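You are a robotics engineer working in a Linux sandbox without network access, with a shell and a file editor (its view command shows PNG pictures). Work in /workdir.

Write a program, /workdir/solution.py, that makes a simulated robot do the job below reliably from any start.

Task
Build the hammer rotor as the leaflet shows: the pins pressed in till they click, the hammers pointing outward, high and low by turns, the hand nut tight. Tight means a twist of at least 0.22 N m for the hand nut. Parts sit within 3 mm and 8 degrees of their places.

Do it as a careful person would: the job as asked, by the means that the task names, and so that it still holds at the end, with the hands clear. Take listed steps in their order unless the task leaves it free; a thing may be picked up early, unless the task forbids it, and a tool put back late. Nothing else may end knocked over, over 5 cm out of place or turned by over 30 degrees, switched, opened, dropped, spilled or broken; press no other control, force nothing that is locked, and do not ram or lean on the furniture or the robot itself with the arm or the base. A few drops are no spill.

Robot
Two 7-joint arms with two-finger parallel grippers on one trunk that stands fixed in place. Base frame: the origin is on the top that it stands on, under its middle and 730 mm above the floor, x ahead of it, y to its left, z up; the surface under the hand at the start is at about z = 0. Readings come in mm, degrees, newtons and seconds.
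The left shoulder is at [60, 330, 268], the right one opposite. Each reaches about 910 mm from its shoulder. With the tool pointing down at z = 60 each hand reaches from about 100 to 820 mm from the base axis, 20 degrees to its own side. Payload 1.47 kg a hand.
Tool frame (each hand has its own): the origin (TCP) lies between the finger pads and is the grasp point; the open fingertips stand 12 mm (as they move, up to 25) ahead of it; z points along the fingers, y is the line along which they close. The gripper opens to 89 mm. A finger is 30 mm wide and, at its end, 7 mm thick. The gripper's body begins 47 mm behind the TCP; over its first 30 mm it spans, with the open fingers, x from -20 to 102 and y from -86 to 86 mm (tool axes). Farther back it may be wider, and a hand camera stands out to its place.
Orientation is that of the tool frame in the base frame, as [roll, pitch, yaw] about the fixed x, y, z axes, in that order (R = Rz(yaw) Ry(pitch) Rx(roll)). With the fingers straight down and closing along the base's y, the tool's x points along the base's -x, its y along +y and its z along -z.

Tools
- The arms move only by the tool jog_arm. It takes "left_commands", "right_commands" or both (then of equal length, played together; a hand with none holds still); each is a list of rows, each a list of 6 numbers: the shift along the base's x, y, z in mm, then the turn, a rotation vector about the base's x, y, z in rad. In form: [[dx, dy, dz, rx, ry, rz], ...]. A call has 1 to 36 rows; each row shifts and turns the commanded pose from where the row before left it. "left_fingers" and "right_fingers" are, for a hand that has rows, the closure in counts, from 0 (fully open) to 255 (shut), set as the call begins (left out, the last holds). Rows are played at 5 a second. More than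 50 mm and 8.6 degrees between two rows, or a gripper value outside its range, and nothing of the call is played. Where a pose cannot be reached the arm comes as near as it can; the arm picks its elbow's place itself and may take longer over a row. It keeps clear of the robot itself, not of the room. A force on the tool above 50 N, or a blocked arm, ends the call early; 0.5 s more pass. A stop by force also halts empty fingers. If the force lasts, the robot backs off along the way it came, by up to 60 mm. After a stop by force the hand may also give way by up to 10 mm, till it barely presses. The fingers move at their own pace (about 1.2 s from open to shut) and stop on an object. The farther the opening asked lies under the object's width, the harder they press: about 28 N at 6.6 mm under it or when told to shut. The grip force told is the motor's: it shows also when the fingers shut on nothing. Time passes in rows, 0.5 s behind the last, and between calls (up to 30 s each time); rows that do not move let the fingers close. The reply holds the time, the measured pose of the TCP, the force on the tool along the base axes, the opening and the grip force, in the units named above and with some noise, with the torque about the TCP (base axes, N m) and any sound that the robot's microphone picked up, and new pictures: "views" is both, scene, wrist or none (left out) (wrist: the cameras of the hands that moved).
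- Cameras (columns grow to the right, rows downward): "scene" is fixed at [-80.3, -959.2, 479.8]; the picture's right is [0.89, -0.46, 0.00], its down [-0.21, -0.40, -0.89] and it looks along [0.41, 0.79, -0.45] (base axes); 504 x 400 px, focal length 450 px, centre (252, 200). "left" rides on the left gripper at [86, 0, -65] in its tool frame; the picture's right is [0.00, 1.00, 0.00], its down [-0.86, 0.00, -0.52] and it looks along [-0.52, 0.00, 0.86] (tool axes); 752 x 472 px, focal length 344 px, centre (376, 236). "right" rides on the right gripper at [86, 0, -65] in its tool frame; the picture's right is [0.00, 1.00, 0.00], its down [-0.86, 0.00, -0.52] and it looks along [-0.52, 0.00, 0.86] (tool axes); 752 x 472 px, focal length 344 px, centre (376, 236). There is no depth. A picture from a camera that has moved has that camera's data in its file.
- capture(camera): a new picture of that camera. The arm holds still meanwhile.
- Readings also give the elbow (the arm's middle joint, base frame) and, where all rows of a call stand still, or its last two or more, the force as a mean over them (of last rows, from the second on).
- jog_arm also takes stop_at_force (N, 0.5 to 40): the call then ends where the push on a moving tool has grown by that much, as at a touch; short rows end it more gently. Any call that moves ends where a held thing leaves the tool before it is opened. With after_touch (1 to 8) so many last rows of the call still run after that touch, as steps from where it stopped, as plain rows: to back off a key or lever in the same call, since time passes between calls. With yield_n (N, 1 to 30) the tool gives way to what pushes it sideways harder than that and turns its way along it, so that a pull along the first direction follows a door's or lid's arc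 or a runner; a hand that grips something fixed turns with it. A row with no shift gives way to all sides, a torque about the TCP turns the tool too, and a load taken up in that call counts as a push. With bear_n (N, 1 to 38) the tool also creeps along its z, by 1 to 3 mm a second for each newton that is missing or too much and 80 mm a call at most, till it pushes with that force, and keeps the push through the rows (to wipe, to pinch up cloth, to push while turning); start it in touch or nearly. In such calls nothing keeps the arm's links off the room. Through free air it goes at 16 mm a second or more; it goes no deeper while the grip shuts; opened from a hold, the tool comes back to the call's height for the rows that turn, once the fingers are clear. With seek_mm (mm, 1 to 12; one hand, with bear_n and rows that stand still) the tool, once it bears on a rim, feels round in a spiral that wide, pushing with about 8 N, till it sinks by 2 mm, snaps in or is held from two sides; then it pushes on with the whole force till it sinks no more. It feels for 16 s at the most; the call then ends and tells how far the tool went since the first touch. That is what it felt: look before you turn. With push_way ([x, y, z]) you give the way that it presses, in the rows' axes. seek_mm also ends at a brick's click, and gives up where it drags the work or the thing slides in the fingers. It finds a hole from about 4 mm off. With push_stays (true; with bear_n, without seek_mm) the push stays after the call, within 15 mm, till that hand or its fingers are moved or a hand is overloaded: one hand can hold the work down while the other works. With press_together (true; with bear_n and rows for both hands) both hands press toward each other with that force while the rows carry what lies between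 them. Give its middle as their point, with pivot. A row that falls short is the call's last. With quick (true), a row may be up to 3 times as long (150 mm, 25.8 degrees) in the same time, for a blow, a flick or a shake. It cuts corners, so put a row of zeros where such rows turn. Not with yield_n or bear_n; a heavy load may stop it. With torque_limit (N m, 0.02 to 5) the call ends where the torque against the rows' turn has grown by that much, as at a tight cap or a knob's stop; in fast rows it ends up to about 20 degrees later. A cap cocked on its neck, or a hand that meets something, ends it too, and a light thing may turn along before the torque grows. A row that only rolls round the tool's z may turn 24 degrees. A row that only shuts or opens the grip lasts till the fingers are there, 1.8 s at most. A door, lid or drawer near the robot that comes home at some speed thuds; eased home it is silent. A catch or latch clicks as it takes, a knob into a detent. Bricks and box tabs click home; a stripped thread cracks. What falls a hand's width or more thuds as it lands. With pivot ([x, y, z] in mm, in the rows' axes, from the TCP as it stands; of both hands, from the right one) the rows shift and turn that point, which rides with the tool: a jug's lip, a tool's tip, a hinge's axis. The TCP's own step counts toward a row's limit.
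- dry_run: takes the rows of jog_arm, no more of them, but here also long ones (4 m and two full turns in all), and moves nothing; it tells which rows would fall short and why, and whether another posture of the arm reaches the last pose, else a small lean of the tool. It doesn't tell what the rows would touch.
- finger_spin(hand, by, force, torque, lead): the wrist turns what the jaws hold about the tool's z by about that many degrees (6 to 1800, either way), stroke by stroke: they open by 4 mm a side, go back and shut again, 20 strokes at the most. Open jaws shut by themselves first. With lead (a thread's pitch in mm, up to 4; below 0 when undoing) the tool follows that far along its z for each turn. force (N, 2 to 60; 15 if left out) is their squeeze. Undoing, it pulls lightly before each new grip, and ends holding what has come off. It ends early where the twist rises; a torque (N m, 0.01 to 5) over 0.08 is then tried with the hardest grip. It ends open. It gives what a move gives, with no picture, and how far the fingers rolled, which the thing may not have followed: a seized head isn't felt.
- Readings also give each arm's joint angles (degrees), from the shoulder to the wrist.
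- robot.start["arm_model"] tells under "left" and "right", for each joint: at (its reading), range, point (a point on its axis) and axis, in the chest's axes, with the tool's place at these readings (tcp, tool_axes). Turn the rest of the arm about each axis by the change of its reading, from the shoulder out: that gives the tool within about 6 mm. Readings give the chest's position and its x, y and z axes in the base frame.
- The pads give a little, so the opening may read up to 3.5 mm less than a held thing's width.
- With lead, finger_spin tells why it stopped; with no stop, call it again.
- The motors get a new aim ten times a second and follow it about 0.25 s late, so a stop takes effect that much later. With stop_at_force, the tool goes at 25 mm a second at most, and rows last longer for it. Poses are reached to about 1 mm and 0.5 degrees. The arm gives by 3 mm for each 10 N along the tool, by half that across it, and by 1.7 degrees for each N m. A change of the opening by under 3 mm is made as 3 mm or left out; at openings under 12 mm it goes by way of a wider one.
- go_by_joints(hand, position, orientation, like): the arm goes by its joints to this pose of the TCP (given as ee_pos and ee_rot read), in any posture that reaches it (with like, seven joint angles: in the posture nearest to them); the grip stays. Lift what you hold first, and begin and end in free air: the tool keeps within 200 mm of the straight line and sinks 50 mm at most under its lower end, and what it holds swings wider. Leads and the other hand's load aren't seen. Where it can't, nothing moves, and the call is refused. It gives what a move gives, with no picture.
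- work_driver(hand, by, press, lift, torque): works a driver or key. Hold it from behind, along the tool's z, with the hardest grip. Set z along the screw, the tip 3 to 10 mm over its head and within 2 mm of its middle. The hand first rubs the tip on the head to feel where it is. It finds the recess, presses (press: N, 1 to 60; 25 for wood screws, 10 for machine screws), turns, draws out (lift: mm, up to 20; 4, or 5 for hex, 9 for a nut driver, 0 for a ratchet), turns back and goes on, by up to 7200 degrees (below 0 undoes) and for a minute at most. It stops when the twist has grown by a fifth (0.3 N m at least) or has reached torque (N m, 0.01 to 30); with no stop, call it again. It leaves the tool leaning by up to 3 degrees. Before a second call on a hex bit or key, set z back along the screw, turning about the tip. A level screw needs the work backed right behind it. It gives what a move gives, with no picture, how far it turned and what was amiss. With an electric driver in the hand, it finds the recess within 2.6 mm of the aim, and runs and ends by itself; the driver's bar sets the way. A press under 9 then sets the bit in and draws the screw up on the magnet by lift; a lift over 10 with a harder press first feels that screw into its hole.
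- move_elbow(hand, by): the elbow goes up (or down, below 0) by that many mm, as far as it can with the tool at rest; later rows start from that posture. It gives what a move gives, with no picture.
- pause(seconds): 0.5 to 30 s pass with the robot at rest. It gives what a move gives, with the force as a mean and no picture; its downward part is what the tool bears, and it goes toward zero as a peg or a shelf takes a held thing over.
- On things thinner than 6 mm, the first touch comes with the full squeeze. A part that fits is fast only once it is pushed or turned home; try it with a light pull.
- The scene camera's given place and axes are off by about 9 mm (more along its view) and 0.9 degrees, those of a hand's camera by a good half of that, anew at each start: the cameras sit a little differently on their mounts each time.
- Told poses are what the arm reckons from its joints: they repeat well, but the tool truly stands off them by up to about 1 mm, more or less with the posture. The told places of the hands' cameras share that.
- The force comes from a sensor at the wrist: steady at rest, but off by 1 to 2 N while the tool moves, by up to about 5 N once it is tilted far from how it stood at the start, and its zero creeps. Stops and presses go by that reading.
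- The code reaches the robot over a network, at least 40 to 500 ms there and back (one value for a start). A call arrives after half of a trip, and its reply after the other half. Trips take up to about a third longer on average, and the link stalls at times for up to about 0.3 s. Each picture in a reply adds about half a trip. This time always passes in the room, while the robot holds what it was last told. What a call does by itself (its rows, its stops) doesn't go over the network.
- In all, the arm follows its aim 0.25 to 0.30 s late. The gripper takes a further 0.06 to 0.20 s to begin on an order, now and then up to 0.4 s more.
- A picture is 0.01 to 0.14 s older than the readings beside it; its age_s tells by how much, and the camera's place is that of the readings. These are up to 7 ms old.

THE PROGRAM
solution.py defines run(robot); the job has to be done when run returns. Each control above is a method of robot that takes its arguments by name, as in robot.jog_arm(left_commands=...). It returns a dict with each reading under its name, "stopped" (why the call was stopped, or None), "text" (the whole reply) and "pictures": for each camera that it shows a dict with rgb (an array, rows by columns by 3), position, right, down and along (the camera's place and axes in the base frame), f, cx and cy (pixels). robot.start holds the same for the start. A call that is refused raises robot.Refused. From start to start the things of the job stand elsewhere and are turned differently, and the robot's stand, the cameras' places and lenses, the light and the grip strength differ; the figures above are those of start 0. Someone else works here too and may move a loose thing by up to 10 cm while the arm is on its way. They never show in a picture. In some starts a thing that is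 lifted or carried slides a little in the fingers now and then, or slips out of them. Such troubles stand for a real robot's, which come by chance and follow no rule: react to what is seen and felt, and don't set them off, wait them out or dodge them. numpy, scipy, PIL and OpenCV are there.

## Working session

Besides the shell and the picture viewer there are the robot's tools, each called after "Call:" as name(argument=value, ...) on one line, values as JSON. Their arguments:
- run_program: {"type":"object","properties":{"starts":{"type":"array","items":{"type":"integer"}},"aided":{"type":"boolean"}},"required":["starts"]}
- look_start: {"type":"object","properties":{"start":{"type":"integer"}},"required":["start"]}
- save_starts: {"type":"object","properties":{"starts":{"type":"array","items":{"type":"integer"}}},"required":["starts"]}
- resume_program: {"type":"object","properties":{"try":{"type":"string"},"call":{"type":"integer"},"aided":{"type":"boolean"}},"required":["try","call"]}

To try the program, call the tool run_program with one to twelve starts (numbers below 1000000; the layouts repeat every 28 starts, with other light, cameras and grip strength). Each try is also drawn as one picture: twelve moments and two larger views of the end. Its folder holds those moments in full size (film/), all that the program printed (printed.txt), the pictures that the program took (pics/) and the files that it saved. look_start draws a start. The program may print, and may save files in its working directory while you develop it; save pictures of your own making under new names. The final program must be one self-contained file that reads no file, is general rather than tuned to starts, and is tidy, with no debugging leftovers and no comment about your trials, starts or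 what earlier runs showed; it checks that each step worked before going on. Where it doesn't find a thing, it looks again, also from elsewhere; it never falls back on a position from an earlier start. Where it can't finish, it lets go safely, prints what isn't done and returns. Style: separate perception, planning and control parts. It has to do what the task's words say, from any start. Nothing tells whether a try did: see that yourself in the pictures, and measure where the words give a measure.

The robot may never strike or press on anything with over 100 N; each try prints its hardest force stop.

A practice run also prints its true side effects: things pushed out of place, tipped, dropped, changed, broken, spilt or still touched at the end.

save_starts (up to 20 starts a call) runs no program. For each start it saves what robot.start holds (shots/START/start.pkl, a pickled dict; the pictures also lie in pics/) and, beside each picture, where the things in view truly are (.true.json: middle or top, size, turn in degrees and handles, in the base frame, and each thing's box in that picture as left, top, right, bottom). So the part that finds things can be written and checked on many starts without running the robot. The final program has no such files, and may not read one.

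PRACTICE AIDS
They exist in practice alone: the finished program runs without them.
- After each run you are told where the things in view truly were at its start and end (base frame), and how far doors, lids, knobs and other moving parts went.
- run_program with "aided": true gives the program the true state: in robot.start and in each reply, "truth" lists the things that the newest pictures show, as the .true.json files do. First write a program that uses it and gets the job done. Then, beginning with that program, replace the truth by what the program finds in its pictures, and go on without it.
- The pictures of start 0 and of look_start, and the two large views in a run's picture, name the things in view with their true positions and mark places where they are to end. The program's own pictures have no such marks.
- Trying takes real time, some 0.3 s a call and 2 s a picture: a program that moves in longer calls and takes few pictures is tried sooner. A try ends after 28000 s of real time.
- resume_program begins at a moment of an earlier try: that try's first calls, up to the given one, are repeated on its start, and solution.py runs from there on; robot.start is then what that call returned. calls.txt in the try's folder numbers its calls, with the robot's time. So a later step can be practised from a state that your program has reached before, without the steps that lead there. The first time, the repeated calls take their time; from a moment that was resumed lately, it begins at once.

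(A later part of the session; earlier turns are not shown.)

```bash
cd /workdir && ./lg 020_start82 | awk '/holding rotor disc/,/maxrss/' | cut -c1-250 | sed -E 's/ ez[0-9]+//; s/stopped in row/row/; s/ hand\)/)/' | cut -c1-210
```

```text
== mark 357 holding rotor disc wall1116
359 t808 {right 12} [399.8 -84.9 158.8] [-179.9 -0.2 40.6] F [0.1 0.3 -2.5] T [-0.04 0.0 -0.01] w 36.0 23.1  | 
360 t809 {right 1 views: wrist} [399.9 -85.4 158.8] [-179.9 -0.2 40.5] F [0.0 0.3 -2.4] T [-0.04 -0.02 -0.02] w 36.0 23.1  | 
  # load [0. 0. 0.] [0. 0. 0.] q0.66 n261 TRUE-est [-1.   0.3 -0.2] y-169.0 T0
  # track rotor [-0.   0.1  0. ] [0. 0. 0.] q0.60 n319 TRUE-est [-0.1  0.5  0. ] y-169.0 T0
361 t811 {right 3 stop_at_force: 6} [400.2 -85.3 148.1] [179.9 0.2 41.0] F [0.0 0.2 -2.4] T [-0.02 0.0 -0.01] w 36.0 23.0  | 
362 t816 {right 22 stop_at_force: 7} [400.4 -85.5 103.3] [179.9 0.2 41.0] F [0.1 0.2 -1.7] T [-0.02 0.02 -0.01] w 36.0 23.4 STOP | row 22 (right): asked force
  # lowered True [ 0.4  0.  -0.3] entry 39.6
363 t817 {right 1 f123} [400.6 -85.4 103.5] [179.9 0.2 41.0] F [-0.1 0.1 0.2] T [-0.01 -0.01 0.0] w 45.6 0.0  | 
364 t819 {right 3} [400.3 -85.5 139.8] [179.9 0.2 41.0] F [0.0 0.2 0.1] T [-0.02 -0.01 -0.02] w 45.6 0.2  | 
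365 t820 {right 1 views: wrist} [400.3 -85.5 139.8] [179.9 0.2 41.0] F [0.1 0.4 0.0] T [-0.06 0.0 -0.02] w 45.6 0.0  | 
  # track rotor [-0.2 -0.4  0. ] [ 0.  0. -0.] q0.47 n246 TRUE-est [0.1 0.8 0. ] y-169.0 T0
  # seated rotor disc [ 0.9 -0.1  0.1] [ 0.2 -0.1  0.3] q0.70 n282
  # seated hammer 2 [ 0.3 -0.  -0.9] [0.4 3.7 1.6] q0.74 n74
  # seated hammer 4 [ 1.5 -0.7 -1.3] [-0.6  7.1 -0.4] q0.56 n23
  # seated hammer 1 [ 1.2 -0.6 -0.2] [-1.   6.2 -2. ] q0.82 n76
  # seated hammer 3 [ 1.2  0.5 -1.9] [0.  8.  2.7] q0.63 n10
== mark 365 done rotor disc wall1149
367 t826 {right 14 f112} [389.3 -529.9 109.4] [-179.7 0.1 -30.2] F [0.1 0.3 0.3] T [-0.05 0.0 -0.01] w 49.6 0.1  | 
  # plan washer right [ 389. -530.   17.] T0 direct lean0 [ 0.   0.  22.6] cost0.0
368 t827 {right 1 views: wrist} [389.3 -529.6 109.6] [-179.8 0.1 -30.1] F [0.1 0.3 0.2] T [-0.05 0.0 -0.01] w 49.6 0.0  | 
  # track washer [ 0.9 -0.4  0. ] [-0.  -0.  -0.1] q0.71 n76 TRUE-est [0.2 0.9 0. ] y-91.0 T0
369 t832 {right 18 stop_at_force: 6} [389.5 -529.5 38.9] [179.7 0.1 -30.7] F [0.3 0.1 0.3] T [-0.02 0.04 0.0] w 49.6 0.0  | 
370 t834 {right 1 f255} [389.8 -529.7 39.1] [179.7 0.1 -30.7] F [0.2 0.5 0.4] T [-0.06 0.02 0.0] w 34.0 23.2  | 
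371 t835 {right 4} [389.3 -529.4 69.4] [179.8 0.1 -30.7] F [0.2 0.5 -0.5] T [-0.08 0.03 -0.01] w 34.0 23.2  | 
== mark 371 holding washer wall1161
373 t839 {right 14} [399.5 -86.0 147.0] [-180.0 -0.4 31.0] F [-0.2 0.2 -0.1] T [-0.05 -0.04 -0.01] w 34.0 22.9  | 
374 t840 {right 1 views: wrist} [399.3 -86.5 147.0] [180.0 -0.3 31.0] F [-0.2 0.3 0.0] T [-0.05 -0.03 -0.01] w 34.0 23.7  | 
  # load [0. 0. 0.] [0. 0. 0.] q0.64 n76 TRUE-est [-1.5  0.4  0.1] y-30.0 T1
  # track rotor [ 0.7 -0.2  0. ] [0.  0.  0.2] q0.59 n495 TRUE-est [-0.6  1.   0. ] y-169.0 T0
375 t842 {right 3 stop_at_force: 6} [399.8 -87.2 134.7] [180.0 -0.3 31.0] F [0.1 0.2 -0.1] T [-0.04 0.0 0.0] w 34.0 22.7  | 
376 t845 {right 11 stop_at_force: 7} [400.2 -86.1 115.1] [-179.9 0.0 31.2] F [0.5 1.0 1.2] T [0.0 0.05 -0.01] w 34.0 22.5 STOP | row 11 (right): asked force
  # lowered True [-0.3  0.  -0. ] entry 15.6
377 t846 {right 1 f129} [399.7 -87.1 115.2] [-179.9 0.0 31.2] F [0.2 0.3 0.1] T [-0.03 0.03 -0.02] w 44.0 0.0  | 
378 t848 {right 3} [400.0 -87.0 149.9] [-179.9 -0.1 31.3] F [0.3 0.2 0.1] T [-0.02 0.05 -0.01] w 44.0 0.0  | 
379 t849 {right 1 views: wrist} [400.2 -87.1 149.6] [-179.9 0.0 31.2] F [0.1 0.2 0.0] T [-0.02 0.02 -0.01] w 44.0 0.2  | 
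  # track rotor [-0.1  0.4  0. ] [ 0.  0. -0.] q0.59 n554 TRUE-est [-0.6  0.7  0. ] y-169.0 T0
  # seated washer [-0.1 -0.4  0.4] [ 1.  -1.3  0. ] q0.73 n70
  # seated hammer 2 [ 0.5  0.5 -1. ] [0.8 5.1 1.8] q0.70 n69
  # seated hammer 4 [ 1.2 -1.1 -1.5] [-1.1  7.  -2. ] q0.71 n40
  # seated hammer 1 [ 0.3 -0.7  0.4] [-0.6 -0.5 -1. ] q0.75 n75
  # seated hammer 3 [ 1.6  0.1 -1.4] [0.8 5.4 1.1] q0.49 n37
== mark 379 done washer wall1188
381 t855 {right 13 f95} [468.6 -531.5 107.4] [179.9 0.1 -23.3] F [0.0 0.2 0.2] T [-0.04 0.0 -0.01] w 56.0 0.0  | 
  # plan hand nut right [ 469. -531.   16.] T0 direct lean0 [ 0.  0. 21.] cost0.0
382 t856 {right 1 views: wrist} [468.5 -531.0 107.5] [179.9 0.1 -23.3] F [0.1 0.3 0.2] T [-0.06 0.01 -0.01] w 56.0 0.0  | 
  # track hand nut [ 0.5 -0.4  0. ] [ 0.  -0.  -0.3] q0.79 n89 
383 t861 {right 18 stop_at_force: 6} [468.7 -531.7 37.0] [179.9 0.2 -23.7] F [0.2 0.4 0.1] T [-0.06 0.01 0.0] w 56.0 0.1  | 
384 t862 {right 1 f255} [468.7 -531.7 37.3] [179.9 0.2 -23.7] F [0.1 0.4 0.4] T [-0.07 0.03 0.0] w 39.6 22.6  | 
385 t864 {right 4} [468.1 -531.0 67.5] [179.9 0.2 -23.8] F [0.0 0.2 -0.5] T [-0.03 -0.01 -0.01] w 39.6 22.5  | 
== mark 385 holding hand nut wall1201
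387 t868 {right 15} [399.9 -85.8 152.0] [-179.8 0.2 36.2] F [0.2 0.4 -0.1] T [-0.06 0.03 -0.01] w 39.6 23.0  | 
388 t869 {right 1 views: wrist} [400.1 -86.1 152.1] [-179.8 0.2 36.1] F [0.3 0.4 -0.2] T [-0.06 0.04 -0.01] w 39.6 22.8  | 
  # load [0. 0. 0.] [0. 0. 0.] q0.68 n89 
  # track rotor [0. 0. 0.] [0.  0.  0.1] q0.65 n509 TRUE-est [-0.6  0.6  0. ] y-169.0 T0
389 t871 {right 3 stop_at_force: 6} [400.6 -85.8 141.0] [-179.8 0.2 36.1] F [0.3 0.3 -0.1] T [-0.05 0.04 0.0] w 39.6 23.0  | 
390 t873 {right 6 stop_at_force: 7} [400.0 -85.5 132.9] [-179.8 0.2 36.1] F [0.0 0.3 0.6] T [-0.04 0.04 0.0] w 39.6 22.9 STOP | row 6 (right): asked force
  # lowered True [-0.   0.6 -0.4] entry 2.6
391 t878 {right 20 torque_limit: 0.15} [400.4 -85.2 132.1] [180.0 -0.4 -123.9] F [-2.8 -1.9 -1.2] T [-0.11 0.04 0.02] w 39.6 22.8  | 
392 t879 {right 1 f112} [401.5 -84.9 132.9] [180.0 0.1 -123.9] F [0.2 0.4 0.1] T [-0.06 0.02 -0.01] w 49.6 0.1  | 
393 t881 {right 3} [401.0 -84.7 168.0] [180.0 0.1 -123.8] F [0.1 0.3 0.1] T [-0.04 0.01 -0.01] w 49.6 0.0  | 
394 t882 {right 1 views: wrist} [401.3 -84.6 168.1] [-180.0 0.1 -123.9] F [0.4 0.2 0.1] T [-0.03 0.06 -0.01] w 49.6 0.1  | 
  # track rotor [-0.2 -0.1  0. ] [ 0.   0.  -0.2] q0.66 n500 TRUE-est [-0.4  0.7  0. ] y-169.0 T0
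  # seated hand nut [-0.2  0.4  7.4] [ 0.1  1.1 -0. ] q0.75 n89
  # seated hammer 2 [ 1.1 -0.  -1.2] [-0.3  3.9  1.4] q0.59 n20
  # seated hammer 4 [-0.5 -0.5 -0.7] [1.1 7.  1.4] q0.81 n75
  # seated hammer 1 [ 1.3 -0.5 -1.4] [ 0.6  4.8 -0. ] q0.74 n40
  # seated hammer 3 [ 0.  -0.4 -0.7] [-1.7  5.3  0.6] q0.79 n73
== mark 394 done hand nut wall1250
396 t890 {right 19 f100} [401.1 -84.4 166.2] [179.8 0.0 15.8] F [0.2 0.2 0.0] T [-0.03 0.02 -0.01] w 54.5 0.1  | 
397 t890 {right 1 views: wrist} [401.1 -84.4 166.2] [179.8 0.0 15.7] F [0.2 0.3 0.2] T [-0.04 0.02 -0.01] w 54.5 0.1  | 
  # track rotor [0.  0.1 0. ] [ 0.   0.  -0.1] q0.63 n614 TRUE-est [-0.4  0.6  0. ] y-169.0 T0
398 t893 {right 9 stop_at_force: 6} [401.3 -84.3 131.1] [179.8 0.1 15.8] F [0.4 0.4 0.5] T [-0.06 0.05 -0.01] w 54.5 0.0  | 
399 t896 {right 1 f255} [400.9 -85.3 130.9] [179.8 -0.1 15.7] F [-1.0 -2.1 1.7] T [-0.15 0.08 0.01] w 40.0 22.5  | 
400 t898 {right 7 torque_limit: 0.09 f255} [400.2 -86.3 130.7] [179.8 -0.3 -94.7] F [-3.5 -4.5 2.7] T [-0.11 -0.01 0.03] w 40.0 22.4  | 
401 t899 {right 1 f115} [400.2 -86.2 130.6] [179.8 -0.3 -94.9] F [0.2 0.5 0.3] T [-0.08 0.02 -0.01] w 48.8 0.1  | 
402 t902 {right 7} [400.9 -84.5 130.5] [-180.0 0.2 15.9] F [0.4 0.3 0.1] T [-0.05 0.05 -0.01] w 48.8 0.0  | 
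403 t904 {right 7 torque_limit: 0.09 f255} [399.9 -86.3 130.2] [-179.9 -0.2 -94.7] F [-1.4 -1.8 1.2] T [-0.06 0.02 0.02] w 39.2 22.4  | 
404 t906 {right 1 f115} [400.6 -85.5 130.3] [-179.9 -0.2 -94.2] F [0.4 0.2 0.3] T [-0.04 0.05 -0.02] w 48.4 0.1  | 
405 t908 {right 7} [400.9 -84.8 129.9] [-179.8 0.2 15.9] F [0.1 0.5 0.2] T [-0.06 0.0 -0.02] w 48.4 0.0  | 
406 t911 {right 7 torque_limit: 0.09 f255} [399.9 -86.4 130.4] [-179.9 -0.4 -94.7] F [-0.7 -3.0 1.8] T [-0.09 0.05 0.03] w 39.2 23.1  | 
407 t912 {right 1 f115} [400.4 -85.6 130.5] [-179.7 0.1 -94.2] F [0.3 0.4 0.2] T [-0.06 0.03 -0.02] w 48.4 0.1  | 
408 t914 {right 7} [401.2 -84.8 130.1] [-179.8 0.1 16.1] F [0.2 0.5 0.0] T [-0.07 0.02 -0.01] w 48.4 0.0  | 
409 t917 {right 7 torque_limit: 0.09 f255} [400.0 -86.5 129.8] [-179.9 0.0 -94.6] F [-1.6 -1.7 1.4] T [-0.03 0.01 0.02] w 40.0 22.9  | 
410 t918 {right 1 f115} [400.9 -85.0 129.4] [-179.9 0.0 -94.1] F [0.3 0.3 0.2] T [-0.05 0.03 -0.01] w 49.2 0.0  | 
411 t921 {right 7} [400.8 -84.7 129.2] [-180.0 0.0 16.1] F [0.2 0.5 0.4] T [-0.06 0.01 -0.02] w 49.2 0.0  | 
412 t924 {right 7 torque_limit: 0.09 f255} [400.0 -86.5 128.9] [179.9 -0.2 -94.8] F [-1.4 -2.1 1.6] T [-0.05 0.0 0.02] w 39.2 22.6  | 
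413 t925 {right 1 f115} [400.7 -85.5 128.9] [179.9 -0.2 -94.3] F [0.4 0.4 0.2] T [-0.04 0.05 -0.02] w 48.4 0.0  | 
414 t927 {right 7} [400.8 -84.6 128.8] [-179.9 0.2 16.0] F [0.2 0.5 0.2] T [-0.07 0.03 -0.02] w 48.4 0.1  | 
415 t930 {right 7 torque_limit: 0.09 f255} [400.0 -86.7 128.5] [-180.0 -0.1 -94.6] F [-1.3 -1.9 1.8] T [-0.08 0.02 0.03] w 39.2 22.6  | 
416 t931 {right 1 f115} [400.5 -85.2 128.4] [-180.0 -0.1 -94.6] F [0.4 0.4 0.2] T [-0.06 0.05 -0.01] w 48.4 0.1  | 
417 t934 {right 7} [400.7 -84.9 128.4] [179.9 0.0 16.1] F [0.4 0.3 0.4] T [-0.06 0.06 -0.01] w 48.4 0.0  | 
418 t937 {right 7 torque_limit: 0.09 f255} [399.9 -86.6 128.7] [179.9 0.1 -94.7] F [-1.6 -1.8 1.8] T [-0.15 0.08 0.02] w 40.0 22.6  | 
419 t938 {right 1 f115} [401.0 -84.5 128.6] [179.9 0.1 -94.7] F [0.3 0.5 0.3] T [-0.08 0.03 -0.01] w 48.8 0.1  | 
420 t940 {right 7} [400.9 -84.4 128.5] [179.8 0.1 15.8] F [0.2 0.3 0.4] T [-0.05 0.02 -0.01] w 49.2 0.2  | 
421 t942 {right 7 torque_limit: 0.09 f255} [400.1 -86.3 128.1] [179.9 -0.1 -94.6] F [-1.4 -2.2 1.8] T [-0.06 0.02 0.01] w 39.6 22.2  | 
422 t944 {right 1 f115} [400.7 -85.4 128.2] [180.0 0.0 -94.5] F [0.2 0.1 0.2] T [-0.02 0.02 -0.01] w 48.8 0.0  | 
423 t946 {right 7} [400.5 -84.8 127.4] [179.9 0.0 15.9] F [0.2 0.2 0.4] T [-0.03 0.03 -0.02] w 48.8 0.0  | 
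424 t948 {right 7 torque_limit: 0.09 f255} [400.1 -86.0 127.2] [179.9 0.0 -94.7] F [-1.4 -2.6 1.7] T [-0.09 0.01 0.03] w 39.2 22.8  | 
425 t950 {right 1 f115} [400.5 -85.4 127.1] [179.9 0.0 -94.2] F [0.4 0.3 0.2] T [-0.04 0.04 -0.01] w 49.2 0.0  | 
426 t952 {right 7} [400.9 -84.5 127.0] [-179.8 0.1 16.0] F [0.3 0.4 0.1] T [-0.05 0.04 0.0] w 49.2 0.1  | 
427 t955 {right 7 torque_limit: 0.09 f255} [400.0 -86.2 126.9] [-179.9 0.1 -94.5] F [-2.2 -2.5 1.5] T [-0.03 0.01 0.02] w 40.0 23.5  | 
428 t956 {right 1 f115} [400.6 -85.4 126.6] [-179.9 0.0 -94.5] F [0.4 0.4 0.5] T [-0.06 0.05 -0.01] w 48.8 0.0  | 
429 t958 {right 7} [400.6 -85.5 126.3] [-180.0 0.1 15.8] F [0.2 0.2 0.4] T [-0.03 0.02 -0.01] w 48.8 0.1  | 
430 t961 {right 7 torque_limit: 0.09 f255} [400.0 -85.8 126.2] [-179.9 0.0 -94.4] F [-1.3 -2.2 0.5] T [-0.03 -0.05 0.02] w 39.6 22.3  | 
431 t962 {right 1 f115} [400.8 -85.3 126.6] [-179.9 0.0 -94.4] F [0.3 0.4 0.3] T [-0.07 0.03 -0.01] w 48.8 0.1  | 
432 t965 {right 7} [401.0 -85.4 126.4] [-180.0 0.0 16.1] F [0.3 0.2 0.6] T [-0.03 0.04 -0.01] w 48.8 0.2  | 
433 t968 {right 7 torque_limit: 0.09 f255} [400.3 -86.0 126.1] [179.9 -0.1 -94.5] F [-1.4 -2.4 1.5] T [-0.03 0.0 0.02] w 38.8 22.4  | 
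434 t970 {right 1 f115} [400.7 -85.0 126.3] [180.0 0.0 -94.4] F [0.0 0.4 0.4] T [-0.07 -0.01 -0.01] w 48.8 0.1  | 
435 t972 {right 7} [400.7 -84.8 126.1] [179.9 0.0 16.0] F [0.3 0.4 0.4] T [-0.06 0.03 0.0] w 49.2 0.1  | 
436 t974 {right 7 torque_limit: 0.09 f255} [400.2 -85.9 125.7] [179.8 0.0 -94.7] F [-2.2 -2.0 1.5] T [-0.05 -0.01 0.02] w 40.0 22.7  | 
437 t976 {right 1 f115} [400.7 -85.0 125.7] [179.8 -0.1 -94.7] F [0.4 0.4 0.4] T [-0.07 0.05 0.0] w 48.8 0.0  | 
438 t978 {right 7} [401.2 -85.2 125.4] [-180.0 0.0 15.7] F [0.3 0.4 0.1] T [-0.06 0.03 0.0] w 48.8 0.0  | 
439 t981 {right 7 torque_limit: 0.09 f255} [400.1 -86.4 125.1] [-179.9 -0.2 -94.7] F [-1.3 -2.4 1.7] T [0.02 0.0 0.01] w 39.6 22.9  | 
440 t982 {right 1 f115} [400.4 -85.6 125.1] [-179.7 0.2 -94.2] F [0.1 0.1 0.4] T [-0.01 0.0 -0.01] w 48.8 0.0  | 
441 t984 {right 7} [400.9 -85.3 124.5] [-179.7 0.2 15.9] F [0.1 0.4 0.3] T [-0.06 0.0 0.0] w 48.8 0.1  | 
442 t986 {right 7 torque_limit: 0.09 f255} [400.8 -85.3 124.7] [-179.7 0.1 14.4] F [0.3 0.3 0.4] T [-0.05 0.02 0.0] w 38.4 22.9 STOP | row 4 (right): the torque grew by the amount asked; the commanded pose is n
443 t988 {right 4 bear_n: 4} [400.7 -85.4 124.7] [-179.7 0.0 11.4] F [-2.1 -1.1 4.7] T [-0.07 0.01 0.02] w 38.4 22.7  | 
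444 t989 {right 4 bear_n: 4} [400.7 -85.4 124.6] [-179.8 -0.1 8.8] F [-0.7 0.5 4.2] T [0.26 0.13 0.01] w 38.4 22.3  | 
445 t991 {right 4 bear_n: 4} [400.7 -85.4 124.6] [-179.8 0.0 5.1] F [-0.7 0.6 3.9] T [0.15 -0.02 0.02] w 38.4 22.7  | 
446 t993 {right 4 bear_n: 4} [400.7 -85.4 124.5] [179.9 0.0 2.3] F [2.6 1.7 2.9] T [0.12 0.05 0.02] w 38.4 22.6  | 
447 t994 {right 4 bear_n: 4} [400.7 -85.4 124.5] [180.0 -0.1 -0.3] F [2.7 2.0 2.5] T [0.13 0.0 0.02] w 38.4 22.7  | 
448 t996 {right 4 bear_n: 4} [400.7 -85.5 124.5] [-180.0 -0.1 -3.8] F [2.8 2.0 2.5] T [0.14 0.01 0.02] w 38.4 22.1  | 
449 t998 {right 4 bear_n: 4} [400.7 -85.5 124.5] [-180.0 -0.1 -6.5] F [2.8 1.9 2.6] T [0.13 0.01 0.02] w 38.4 22.7  | 
450 t999 {right 4 bear_n: 4} [400.7 -85.6 124.5] [-180.0 0.1 -9.7] F [2.4 2.1 2.3] T [0.01 -0.19 0.02] w 38.4 22.8  | 
451 t1001 {right 4 bear_n: 4} [400.6 -85.6 124.5] [-180.0 0.0 -12.4] F [5.4 2.6 3.2] T [0.08 0.08 0.02] w 38.4 22.7  | 
452 t1002 {right 4 bear_n: 4} [400.6 -85.7 124.4] [180.0 -0.1 -15.7] F [4.2 2.1 5.3] T [0.06 0.08 0.02] w 38.4 22.8  | 
453 t1004 {right 1 f115} [400.6 -85.7 124.4] [180.0 -0.1 -15.7] F [0.2 0.3 0.5] T [-0.05 0.02 -0.01] w 48.8 0.0  | 
454 t1006 {right 3} [397.6 -86.5 121.9] [179.4 0.6 15.7] F [0.2 0.4 0.3] T [-0.06 0.02 -0.01] w 48.8 0.1  | 
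455 t1007 {right 7 torque_limit: 0.09 f255} [397.5 -86.0 122.0] [179.5 0.4 15.6] F [-0.2 0.9 0.2] T [-0.06 0.0 -0.04] w 38.8 22.2 STOP | row 3 (right): the torque grew by the amount asked; the commanded pose is
456 t1009 {right 4 bear_n: 4} [397.3 -85.8 121.8] [179.5 0.4 13.0] F [-6.5 -1.5 3.7] T [-0.2 0.05 0.02] w 38.8 22.8  | 
457 t1010 {right 4 bear_n: 4} [399.9 -84.7 122.0] [179.8 0.2 9.6] F [-8.0 1.2 2.5] T [-0.28 0.07 -0.04] w 38.8 22.7  | 
458 t1012 {right 4 bear_n: 4} [400.2 -84.6 121.9] [-179.9 -0.1 6.5] F [-7.5 3.1 3.2] T [-0.42 0.11 0.02] w 38.8 22.2  | 
459 t1014 {right 4 bear_n: 4} [401.3 -84.7 121.6] [-179.8 -0.2 3.8] F [-6.2 5.4 3.5] T [-0.28 0.06 0.03] w 38.8 22.4  | 
460 t1015 {right 4 bear_n: 4} [401.3 -84.6 121.5] [-179.8 -0.2 0.6] F [-6.0 6.4 5.0] T [-0.11 0.06 0.04] w 38.8 22.1  | 
461 t1017 {right 4 bear_n: 4} [401.5 -84.8 121.5] [-179.8 -0.3 -2.3] F [-2.5 7.2 2.9] T [-0.14 0.08 0.02] w 38.8 22.3  | 
462 t1018 {right 4 bear_n: 4} [401.1 -85.4 121.5] [-179.8 0.1 -5.4] F [-1.3 7.8 4.2] T [-0.11 -0.15 0.03] w 38.8 22.5  | 
463 t1020 {right 4 bear_n: 4} [401.3 -86.0 121.6] [-179.9 0.0 -8.8] F [0.5 8.1 3.2] T [0.05 0.02 -0.01] w 38.8 22.5  | 
464 t1022 {right 4 bear_n: 4} [401.3 -85.9 121.6] [-179.8 0.0 -11.4] F [2.0 6.0 4.6] T [0.03 0.09 0.01] w 38.8 22.6  | 
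465 t1023 {right 4 bear_n: 4} [401.3 -85.8 121.6] [-179.8 -0.1 -14.3] F [3.8 5.0 4.4] T [0.06 0.12 0.03] w 38.8 22.5  | 
466 t1025 {right 1 f115} [401.3 -85.8 121.5] [-179.8 0.0 -14.4] F [0.2 0.4 0.4] T [-0.06 0.02 -0.01] w 48.8 0.1  | 
< truncated lines 142-178 >
...t1084 {right 4 bear_n: 4} [400.6 -86.0 121.2] [-179.7 0.0 -11.2] F [0.7 7.8 3.7] T [0.03 -0.02 0.08] w 38.4 23.2  | 
504 t1086 {right 4 bear_n: 4} [401.1 -85.4 121.1] [-179.7 0.1 -14.7] F [-1.3 7.2 4.0] T [0.36 -0.15 0.08] w 38.4 22.5  | 
505 t1087 {right 1 f115} [401.0 -85.4 121.0] [-179.6 0.1 -14.7] F [0.1 0.4 0.3] T [-0.07 -0.01 -0.02] w 48.4 0.1  | 
506 t1088 {right 3} [399.5 -89.7 121.0] [179.0 0.1 15.5] F [0.0 0.5 0.2] T [-0.07 0.0 -0.01] w 48.4 0.1  | 
507 t1090 {right 7 torque_limit: 0.09 f255} [399.7 -90.5 121.5] [179.0 0.2 15.2] F [0.4 -0.4 0.4] T [-0.08 0.04 -0.04] w 38.4 23.1 STOP | row 3 (right): the torque grew by the amount asked; the commanded pose i
508 t1092 {right 4 bear_n: 4} [400.5 -86.9 121.1] [179.5 -0.1 12.1] F [0.2 -2.6 3.3] T [-0.45 -0.07 -0.01] w 38.4 22.4  | 
509 t1093 {right 4 bear_n: 4} [400.5 -86.4 121.1] [179.6 0.1 9.3] F [-1.5 -4.4 4.2] T [-0.44 -0.12 -0.02] w 38.4 22.8  | 
510 t1095 {right 4 bear_n: 4} [400.5 -85.9 121.1] [-179.9 0.0 6.2] F [0.7 -4.4 3.5] T [-0.59 -0.12 -0.03] w 38.4 22.8  | 
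511 t1096 {right 4 bear_n: 4} [400.6 -85.2 121.1] [-179.9 0.0 2.9] F [0.7 -4.7 3.5] T [-0.4 -0.08 -0.04] w 38.4 22.3  | 
512 t1098 {right 4 bear_n: 4} [400.6 -84.8 121.1] [-179.9 0.0 0.5] F [0.5 -2.4 3.0] T [-0.42 -0.05 0.0] w 38.4 22.9  | 
513 t1100 {right 4 bear_n: 4} [400.3 -84.3 120.8] [-179.8 -0.2 -2.7] F [1.3 -1.3 4.6] T [-0.44 0.02 0.02] w 38.4 22.5  | 
514 t1101 {right 4 bear_n: 4} [400.5 -83.8 121.1] [-179.8 -0.1 -5.8] F [2.3 3.2 2.8] T [-0.26 -0.06 0.07] w 38.4 23.4  | 
515 t1103 {right 4 bear_n: 4} [400.5 -83.4 121.1] [-179.7 -0.1 -8.4] F [3.0 7.2 3.0] T [-0.31 0.01 0.1] w 38.4 22.5  | 
516 t1105 {right 4 bear_n: 4} [400.2 -84.7 121.0] [-179.7 0.0 -12.0] F [0.5 7.9 5.6] T [0.01 0.07 0.04] w 38.4 22.9  | 
517 t1106 {right 4 bear_n: 4} [400.3 -85.2 121.0] [-179.8 -0.1 -14.7] F [-0.6 8.2 4.5] T [-0.01 0.07 0.08] w 38.4 22.6  | 
518 t1108 {right 1 f115} [400.2 -85.1 120.9] [-179.8 -0.1 -14.7] F [0.1 0.3 0.3] T [-0.06 0.02 0.0] w 48.4 0.0  | 
519 t1109 {right 3} [399.9 -91.6 120.9] [179.6 0.5 15.1] F [0.3 0.5 0.3] T [-0.08 0.04 -0.01] w 48.4 0.1  | 
520 t1112 {right 7 torque_limit: 0.09 f255} [401.1 -85.9 120.5] [179.7 0.1 -94.4] F [4.3 0.5 -8.1] T [-0.05 -0.02 0.09] w 38.4 22.5  | 
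521 t1114 {right 1 f115} [401.2 -85.9 120.5] [179.7 0.1 -94.6] F [0.0 0.2 0.2] T [-0.03 -0.02 0.0] w 48.4 0.0  | 
522 t1116 {right 7} [399.7 -87.5 125.5] [179.9 -0.1 15.7] F [-0.5 -4.0 -0.1] T [-0.18 0.03 -0.08] w 49.6 1.9  | 
523 t1118 {right 7 torque_limit: 0.09 f255} [400.9 -87.6 126.9] [179.9 -0.1 16.2] F [0.1 0.0 0.5] T [-0.06 0.02 0.03] w 38.8 23.2 STOP | row 2 (right): the torque grew by the amount asked; the commanded pose is
524 t1119 {right 4 bear_n: 4} [400.8 -87.2 126.8] [179.8 -0.1 13.2] F [-1.6 -3.4 5.2] T [-0.07 0.05 -0.01] w 38.8 23.2  | 
525 t1121 {right 4 bear_n: 4} [400.8 -86.7 127.1] [179.8 0.1 9.8] F [-0.2 -5.5 3.5] T [-0.04 0.01 -0.03] w 38.8 22.9  | 
526 t1122 {right 4 bear_n: 4} [400.7 -86.4 127.1] [179.9 0.0 7.4] F [0.5 -7.3 3.8] T [-0.37 -0.04 -0.02] w 38.8 22.5  | 
527 t1124 {right 4 bear_n: 4} [400.6 -85.9 126.9] [179.9 0.1 3.9] F [0.2 -7.4 3.6] T [-0.39 -0.11 -0.03] w 38.8 23.1  | 
528 t1126 {right 4 bear_n: 4} [400.6 -85.6 126.9] [179.9 0.0 1.1] F [0.6 -6.9 3.4] T [-0.36 -0.06 -0.05] w 38.8 23.1  | 
529 t1127 {right 4 bear_n: 4} [400.7 -85.3 126.9] [180.0 0.0 -1.6] F [1.0 -6.1 4.9] T [-0.42 -0.04 -0.02] w 38.8 22.8  | 
530 t1129 {right 4 bear_n: 4} [400.7 -84.9 126.8] [-180.0 -0.1 -4.7] F [1.0 -5.8 5.0] T [-0.41 0.01 -0.01] w 38.8 22.9  | 
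531 t1130 {right 4 bear_n: 4} [400.6 -84.4 126.6] [-179.9 -0.3 -7.7] F [2.7 -3.6 3.8] T [-0.47 0.01 -0.01] w 38.8 22.6  | 
532 t1132 {right 4 bear_n: 4} [400.7 -84.1 126.6] [-179.8 -0.2 -10.9] F [4.3 -1.0 3.8] T [-0.3 -0.05 0.01] w 38.8 23.0  | 
533 t1134 {right 4 bear_n: 4} [400.8 -84.0 127.0] [-179.7 -0.2 -13.7] F [4.8 2.8 4.4] T [-0.31 0.0 0.05] w 38.8 23.1  | 
534 t1135 {right 1 f115} [400.8 -84.0 126.9] [-179.7 -0.2 -13.7] F [0.2 0.4 0.3] T [-0.06 0.01 0.0] w 48.8 0.0  | 
535 t1136 {right 3} [397.4 -87.4 119.1] [179.9 0.6 16.2] F [0.0 0.4 0.3] T [-0.07 -0.01 -0.01] w 48.8 0.0  | 
536 t1139 {right 7 torque_limit: 0.09 f255} [399.0 -86.2 120.1] [179.9 0.4 -29.0] F [-2.4 -3.4 0.9] T [-0.05 -0.03 -0.06] w 38.8 23.2 STOP | row 5 (right): the torque grew by the amount asked; the commanded pos
537 t1140 {right 4 bear_n: 4} [399.2 -85.7 120.0] [179.7 0.1 -31.8] F [-4.1 -4.2 3.5] T [0.0 0.11 -0.05] w 38.8 23.2  | 
538 t1142 {right 4 bear_n: 4} [399.4 -85.1 120.0] [179.7 0.1 -34.8] F [-5.6 -2.7 4.2] T [-0.26 0.09 -0.04] w 38.8 22.5  | 
539 t1144 {right 4 bear_n: 4} [399.7 -84.7 119.9] [179.9 -0.1 -37.8] F [-8.0 -0.9 3.4] T [-0.34 0.33 -0.04] w 38.8 22.9  | 
540 t1145 {right 4 bear_n: 4} [400.5 -84.1 119.6] [-180.0 0.0 -41.4] F [-7.4 0.2 4.4] T [-0.16 0.31 -0.03] w 38.8 23.1  | 
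541 t1147 {right 4 bear_n: 4} [400.8 -83.9 119.6] [-179.9 0.0 -43.6] F [-7.5 3.8 5.0] T [-0.21 0.35 -0.01] w 38.8 22.8  | 
542 t1148 {right 4 bear_n: 4} [401.5 -84.7 119.8] [-179.6 0.1 -46.9] F [-3.2 6.1 2.8] T [-0.21 0.34 0.02] w 38.8 23.0  | 
543 t1150 {right 4 bear_n: 4} [402.0 -84.7 119.8] [-179.6 0.1 -50.0] F [-0.2 8.2 1.5] T [0.02 0.02 0.04] w 38.8 23.1  | 
544 t1152 {right 4 bear_n: 4} [402.5 -85.4 119.6] [-179.5 0.0 -53.3] F [1.2 8.3 4.5] T [-0.02 0.14 0.07] w 38.8 22.8  | 
545 t1153 {right 4 bear_n: 4} [402.2 -86.8 119.8] [-179.6 -0.1 -55.6] F [4.5 6.7 3.2] T [0.04 -0.1 0.1] w 38.8 22.9  | 
546 t1155 {right 4 bear_n: 4} [400.9 -87.3 119.5] [-179.8 -0.2 -59.5] F [6.0 3.1 3.5] T [0.0 -0.12 0.07] w 38.8 22.9  | 
547 t1156 {right 1 f115} [401.0 -87.3 119.5] [-179.8 -0.2 -59.5] F [0.2 0.5 0.4] T [-0.09 0.02 -0.01] w 48.4 0.1  | 
548 t1158 {right 5} [396.1 -92.3 117.6] [178.6 0.1 15.8] F [1.8 -6.6 0.3] T [-0.14 0.0 -0.11] w 50.0 3.4  | 
549 t1160 {right 7 torque_limit: 0.09 f255} [396.7 -91.1 119.1] [178.4 -0.1 16.0] F [0.5 0.3 0.1] T [-0.03 0.0 0.02] w 38.8 22.9 STOP | row 2 (right): the torque grew by the amount asked; the commanded pose is 
550 t1161 {right 4 bear_n: 4} [399.6 -86.7 119.1] [179.4 0.1 12.8] F [-3.2 -2.9 4.4] T [-0.31 -0.11 -0.02] w 38.4 22.9  | 
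551 t1163 {right 4 bear_n: 4} [399.6 -86.3 119.0] [179.6 0.0 9.9] F [-4.1 -4.2 3.6] T [-0.51 -0.08 -0.02] w 38.4 22.7  | 
552 t1164 {right 4 bear_n: 4} [399.9 -85.8 118.8] [-179.9 0.4 7.2] F [-4.5 -3.7 2.3] T [-0.42 0.03 -0.01] w 38.4 22.7  | 
553 t1166 {right 4 bear_n: 4} [399.8 -85.3 118.8] [-179.8 0.2 3.9] F [-4.8 -3.3 2.2] T [-0.42 0.05 0.0] w 38.4 23.2  | 
554 t1168 {right 4 bear_n: 4} [399.7 -84.7 118.9] [-179.9 -0.1 1.3] F [-6.8 -2.8 2.6] T [-0.27 -0.01 0.0] w 38.4 22.6  | 
555 t1169 {right 4 bear_n: 4} [400.5 -84.0 118.8] [-179.9 -0.1 -2.1] F [-6.8 0.7 3.7] T [-0.24 0.03 0.01] w 38.4 22.3  | 
556 t1171 {right 4 bear_n: 4} [400.6 -83.7 118.8] [-179.8 -0.2 -4.8] F [-7.1 3.1 3.0] T [-0.25 0.02 0.04] w 38.4 23.2  | 
557 t1172 {right 4 bear_n: 4} [401.2 -84.1 118.8] [-179.8 -0.1 -7.8] F [-5.9 6.8 3.2] T [-0.12 0.02 0.07] w 38.4 22.7  | 
558 t1174 {right 4 bear_n: 4} [402.0 -84.9 118.7] [-179.7 -0.2 -11.1] F [-2.7 7.5 4.8] T [-0.14 0.07 0.06] w 38.4 23.5  | 
559 t1176 {right 4 bear_n: 4} [402.1 -85.7 118.7] [-179.8 -0.3 -13.9] F [-1.1 7.8 4.5] T [-0.01 0.03 0.07] w 38.4 22.8  | 
560 t1177 {right 1 f115} [402.1 -85.6 118.7] [-179.8 -0.3 -13.9] F [-0.2 0.4 0.2] T [-0.07 -0.04 -0.01] w 48.8 0.0  | 
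561 t1179 {right 3} [399.1 -90.5 120.0] [179.6 0.3 15.2] F [0.2 0.5 0.3] T [-0.08 0.02 -0.01] w 48.8 0.0  | 
562 t1182 {right 7 torque_limit: 0.09 f255} [401.5 -86.4 119.5] [179.8 0.0 -94.8] F [3.9 -0.2 -7.8] T [-0.03 -0.03 0.07] w 38.8 23.1  | 
563 t1184 {right 1 f115} [401.6 -86.4 119.5] [179.8 0.0 -94.9] F [-0.1 0.3 0.2] T [-0.07 -0.03 0.0] w 48.4 0.0  | 
564 t1186 {right 7} [399.2 -88.2 124.1] [-180.0 0.6 16.0] F [-1.4 -6.8 1.0] T [-0.21 -0.02 -0.1] w 50.0 3.5  | 
565 t1188 {right 7 torque_limit: 0.09 f255} [399.6 -82.6 125.7] [179.9 -0.3 -10.9] F [-0.1 -0.8 0.7] T [-0.06 -0.02 0.01] w 38.8 22.8 STOP | row 4 (right): the torque grew by the amount asked; the commanded pos
566 t1190 {right 4 bear_n: 4} [399.8 -82.4 125.7] [-180.0 0.0 -13.9] F [-2.4 4.3 3.5] T [-0.14 0.07 0.05] w 38.8 23.0  | 
567 t1192 {right 4 bear_n: 4} [400.9 -85.1 125.5] [-179.9 -0.1 -16.7] F [-1.8 5.8 4.7] T [-0.14 0.13 0.05] w 38.8 22.7  | 
568 t1193 {right 4 bear_n: 4} [401.0 -85.2 125.4] [-179.8 -0.1 -19.8] F [-0.4 7.3 3.7] T [-0.16 0.11 0.05] w 38.8 22.4  | 
569 t1195 {right 4 bear_n: 4} [401.2 -85.3 125.4] [-179.8 0.0 -23.1] F [-0.1 5.8 5.4] T [-0.02 -0.01 0.05] w 38.8 23.1  | 
570 t1196 {right 4 bear_n: 4} [401.0 -85.8 125.6] [-179.7 0.0 -26.1] F [2.5 6.9 4.0] T [-0.08 -0.12 0.06] w 38.8 23.3  | 
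571 t1198 {right 4 bear_n: 4} [401.2 -85.5 125.6] [-179.8 -0.1 -28.8] F [1.8 6.3 5.9] T [0.17 -0.06 0.06] w 38.8 23.6  | 
572 t1200 {right 4 bear_n: 4} [400.8 -86.0 125.6] [-179.9 0.0 -31.9] F [3.1 5.4 5.4] T [0.07 -0.23 0.06] w 38.8 22.9  | 
573 t1201 {right 4 bear_n: 4} [401.0 -85.7 125.6] [-179.8 0.0 -34.8] F [2.9 5.3 5.4] T [0.1 -0.27 0.07] w 38.8 23.0  | 
574 t1203 {right 4 bear_n: 4} [400.2 -86.8 125.4] [179.9 0.1 -38.0] F [6.0 5.4 2.4] T [0.07 -0.25 0.04] w 38.8 22.5  | 
575 t1204 {right 4 bear_n: 4} [400.5 -86.5 125.4] [179.9 0.1 -41.1] F [4.5 3.4 3.7] T [0.1 -0.26 0.06] w 38.8 22.7  | 
576 t1206 {right 1 f115} [400.5 -86.5 125.4] [179.9 0.1 -41.1] F [-0.1 0.4 0.3] T [-0.07 -0.02 -0.01] w 48.8 0.1  | 
577 t1208 {right 4} [396.6 -87.8 119.1] [178.6 0.0 15.7] F [0.1 0.4 0.5] T [-0.1 -0.02 -0.01] w 49.2 0.6  | 
578 t1209 {right 7 torque_limit: 0.09 f255} [398.5 -92.1 119.6] [178.6 0.4 15.1] F [0.2 -2.6 1.4] T [-0.04 0.01 -0.06] w 39.2 23.3 STOP | row 1 (right): the torque grew by the amount asked; the commanded pose i
579 t1211 {right 4 bear_n: 4} [400.1 -87.0 119.1] [179.8 0.1 12.0] F [-1.8 -4.4 4.5] T [-0.25 0.01 -0.07] w 39.2 23.0  | 
580 t1212 {right 4 bear_n: 4} [400.0 -86.6 119.1] [179.7 0.0 9.4] F [-3.3 -6.8 5.6] T [-0.19 0.05 -0.03] w 39.2 22.4  | 
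581 t1214 {right 4 bear_n: 4} [399.8 -86.2 118.9] [-179.9 0.2 5.6] F [-3.9 -7.6 4.7] T [-0.2 -0.02 -0.03] w 38.8 22.8  | 
582 t1216 {right 4 bear_n: 4} [400.3 -84.9 119.1] [-179.8 0.2 3.5] F [-3.0 -7.4 2.7] T [-0.16 -0.02 -0.03] w 38.8 22.6  | 
583 t1217 {right 4 bear_n: 4} [400.2 -84.4 119.0] [180.0 -0.3 -0.1] F [-4.7 -5.6 4.2] T [-0.21 0.01 -0.02] w 38.8 22.9  | 
584 t1219 {right 4 bear_n: 4} [400.3 -84.1 118.9] [-179.9 -0.3 -2.7] F [-4.0 -1.6 3.0] T [-0.01 -0.05 0.0] w 38.8 22.7  | 
585 t1221 {right 4 bear_n: 4} [400.5 -83.8 118.9] [-179.7 0.1 -5.5] F [-4.8 0.9 4.2] T [-0.04 -0.04 0.02] w 38.8 23.5  | 
586 t1222 {right 4 bear_n: 4} [400.3 -83.8 118.8] [-179.7 0.1 -8.8] F [-5.4 4.1 5.2] T [0.11 -0.12 0.05] w 38.8 23.0  | 
587 t1224 {right 4 bear_n: 4} [401.0 -84.3 118.8] [-179.7 -0.2 -12.2] F [-3.8 6.2 3.8] T [0.08 -0.1 0.06] w 38.8 22.5  | 
588 t1226 {right 4 bear_n: 4} [401.1 -84.7 118.8] [-179.8 -0.1 -14.6] F [-2.3 8.2 3.9] T [0.22 -0.14 0.05] w 38.8 22.8  | 
589 t1228 {right 1 f115} [401.1 -84.7 118.7] [-179.8 -0.2 -14.6] F [0.0 0.5 0.4] T [-0.08 -0.01 0.0] w 48.8 0.1  | 
590 t1229 {right 3} [400.0 -90.9 120.1] [179.2 0.2 15.4] F [0.0 0.5 0.5] T [-0.08 -0.01 -0.01] w 48.8 0.0  | 
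591 t1232 {right 7 torque_limit: 0.09 f255} [400.3 -85.5 120.3] [179.9 0.0 -94.0] F [-1.8 1.3 -1.9] T [0.02 -0.03 0.27] w 39.2 21.9  | 
592 t1233 {right 1 f115} [401.1 -85.8 121.7] [179.9 0.0 -94.5] F [0.0 0.5 0.5] T [-0.08 -0.02 -0.01] w 49.2 0.0  | 
593 t1235 {right 6} [399.9 -87.6 120.3] [180.0 0.2 15.4] F [-1.0 -3.4 -1.0] T [-0.12 0.04 -0.09] w 49.6 0.9  | 
594 t1238 {right 7 torque_limit: 0.09 f255} [401.0 -83.3 121.5] [-180.0 -0.2 -94.3] F [-0.1 1.1 -5.4] T [-0.02 -0.07 0.17] w 38.8 21.4  | 
595 t1240 {right 1 f115} [401.2 -83.3 121.6] [-180.0 -0.2 -94.3] F [0.0 0.5 0.4] T [-0.08 -0.02 -0.01] w 48.8 0.0  | 
596 t1242 {right 6} [400.9 -86.4 123.4] [179.9 0.0 15.5] F [0.2 -0.7 -0.2] T [-0.06 -0.01 -0.01] w 49.2 0.5  | 
597 t1244 {right 7 torque_limit: 0.09 f255} [402.0 -87.8 124.2] [179.9 -0.1 15.4] F [0.2 -0.5 0.5] T [0.01 0.03 -0.02] w 39.6 22.6 STOP | row 2 (right): the torque grew by the amount asked; the commanded pose i
598 t1246 {right 4 bear_n: 4} [401.7 -87.0 124.1] [179.8 0.0 12.4] F [1.5 -5.1 4.4] T [-0.17 -0.06 0.23] w 39.6 22.5  | 
599 t1247 {right 4 bear_n: 4} [400.8 -85.8 123.9] [-180.0 0.0 9.6] F [0.8 -4.8 4.5] T [-0.16 -0.07 0.24] w 40.0 22.4  | 
600 t1249 {right 4 bear_n: 4} [400.1 -84.8 123.7] [179.9 -0.2 6.4] F [2.3 -3.3 3.4] T [-0.1 -0.02 0.26] w 40.0 22.4  | 
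601 t1250 {right 4 bear_n: 4} [400.4 -85.0 123.5] [-179.9 0.3 3.5] F [0.7 -2.7 4.0] T [-0.15 -0.02 0.23] w 40.0 22.4  | 
602 t1252 {right 4 bear_n: 4} [400.0 -85.1 123.4] [-179.8 -0.1 0.5] F [1.5 -0.9 3.2] T [-0.09 -0.04 0.21] w 40.0 23.0  | 
603 t1254 {right 4 bear_n: 4} [400.0 -85.2 123.2] [180.0 -0.2 -2.8] F [-0.1 0.0 4.0] T [-0.11 0.0 0.16] w 39.6 22.4  | 
604 t1255 {right 4 bear_n: 4} [400.0 -85.7 122.9] [-179.9 0.1 -5.6] F [0.3 0.4 3.8] T [-0.1 0.03 0.12] w 39.6 21.9  | 
605 t1257 {right 4 bear_n: 4} [400.5 -85.8 122.5] [179.7 0.1 -8.6] F [1.1 2.1 2.4] T [-0.05 -0.08 0.04] w 39.2 22.1  | 
606 t1259 {right 4 bear_n: 4} [399.8 -85.9 122.6] [-179.9 -0.1 -11.5] F [0.2 0.7 3.1] T [-0.09 -0.01 0.31] w 38.8 20.5  | 
607 t1260 {right 4 bear_n: 4} [399.9 -86.0 122.5] [180.0 -0.1 -14.5] F [-2.4 -2.3 7.0] T [-0.1 -0.01 0.4] w 38.8 20.6  | 
608 t1262 {right 1 f115} [399.8 -86.0 122.5] [180.0 -0.1 -14.6] F [-0.1 0.5 0.5] T [-0.09 -0.03 -0.01] w 49.2 0.1  | 
609 t1263 {right 2} [400.8 -85.8 155.2] [-179.9 -0.1 -15.1] F [-0.1 0.4 0.4] T [-0.06 -0.03 -0.01] w 48.8 0.1  | 
611 t1269 {right 23 f255} [334.6 -62.2 243.8] [179.7 0.4 160.0] F [-0.3 0.4 0.4] T [-0.07 -0.06 0.0] w 0.0 19.0  | 
612 t1270 {right 1 views: wrist} [334.6 -62.1 243.7] [179.7 0.4 159.9] F [-0.2 0.5 0.5] T [-0.09 -0.05 -0.01] w 0.0 19.0  | 
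614 t1275 {right 16 f255} [453.5 -40.1 243.4] [-179.8 0.3 40.1] F [-0.1 0.4 0.4] T [-0.06 -0.04 0.0] w 0.0 19.0  | 
615 t1276 {right 1 views: wrist} [453.3 -40.2 243.4] [-179.8 0.3 40.1] F [0.0 0.4 0.7] T [-0.06 -0.03 0.0] w 0.0 18.7  | 
617 t1280 {right 16 f255} [412.8 -152.8 243.9] [-179.9 0.0 -79.8] F [-0.1 0.5 0.4] T [-0.07 -0.04 0.0] w 0.0 19.2  | 
618 t1281 {right 1 views: wrist} [412.8 -152.9 243.9] [-179.9 0.0 -79.7] F [-0.1 0.5 0.3] T [-0.08 -0.03 0.0] w 0.0 18.4  | 
  # track rotor [-3.1  0.1  0. ] [0.  0.  0.5] q0.37 n1983 TRUE-est [-0.3  0.5  0. ] y37.0 T0
  # find_rotor [-3.2  0.2  0. ] [  -0.    -0.  -153.8] q0.64 n1953
  # seated hammer 2 [-0.2  0.5 -0.3] [-0.5  4.2  1.8] q0.74 n173
  # seated hammer 4 [-0.8 -0.5 -0.7] [-0.7  3.8  0.1] q0.69 n164
  # seated hammer 1 [-0.  -0.8 -0.4] [ 2.   3.1 -2.1] q0.76 n149
  # seated hammer 3 [ 0.7  0.2 -0.6] [0.7 2.9 1.8] q0.74 n189
  # seated hand nut [-0.3  0.2 -0.9] [ 0.1 -1.8 -0. ] q0.70 n215
## The hand nut withstood 0.32 N m.
== mark 618 done tightening the hand nut wall2791
## built
620 t1295 {right 13} [249.1 -600.8 369.7] [180.0 0.0 -55.1] F [-0.1 0.7 0.4] T [-0.11 -0.03 -0.01] w 0.0 18.2  | 
== mark 620 end wall2801
maxrss 824
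```

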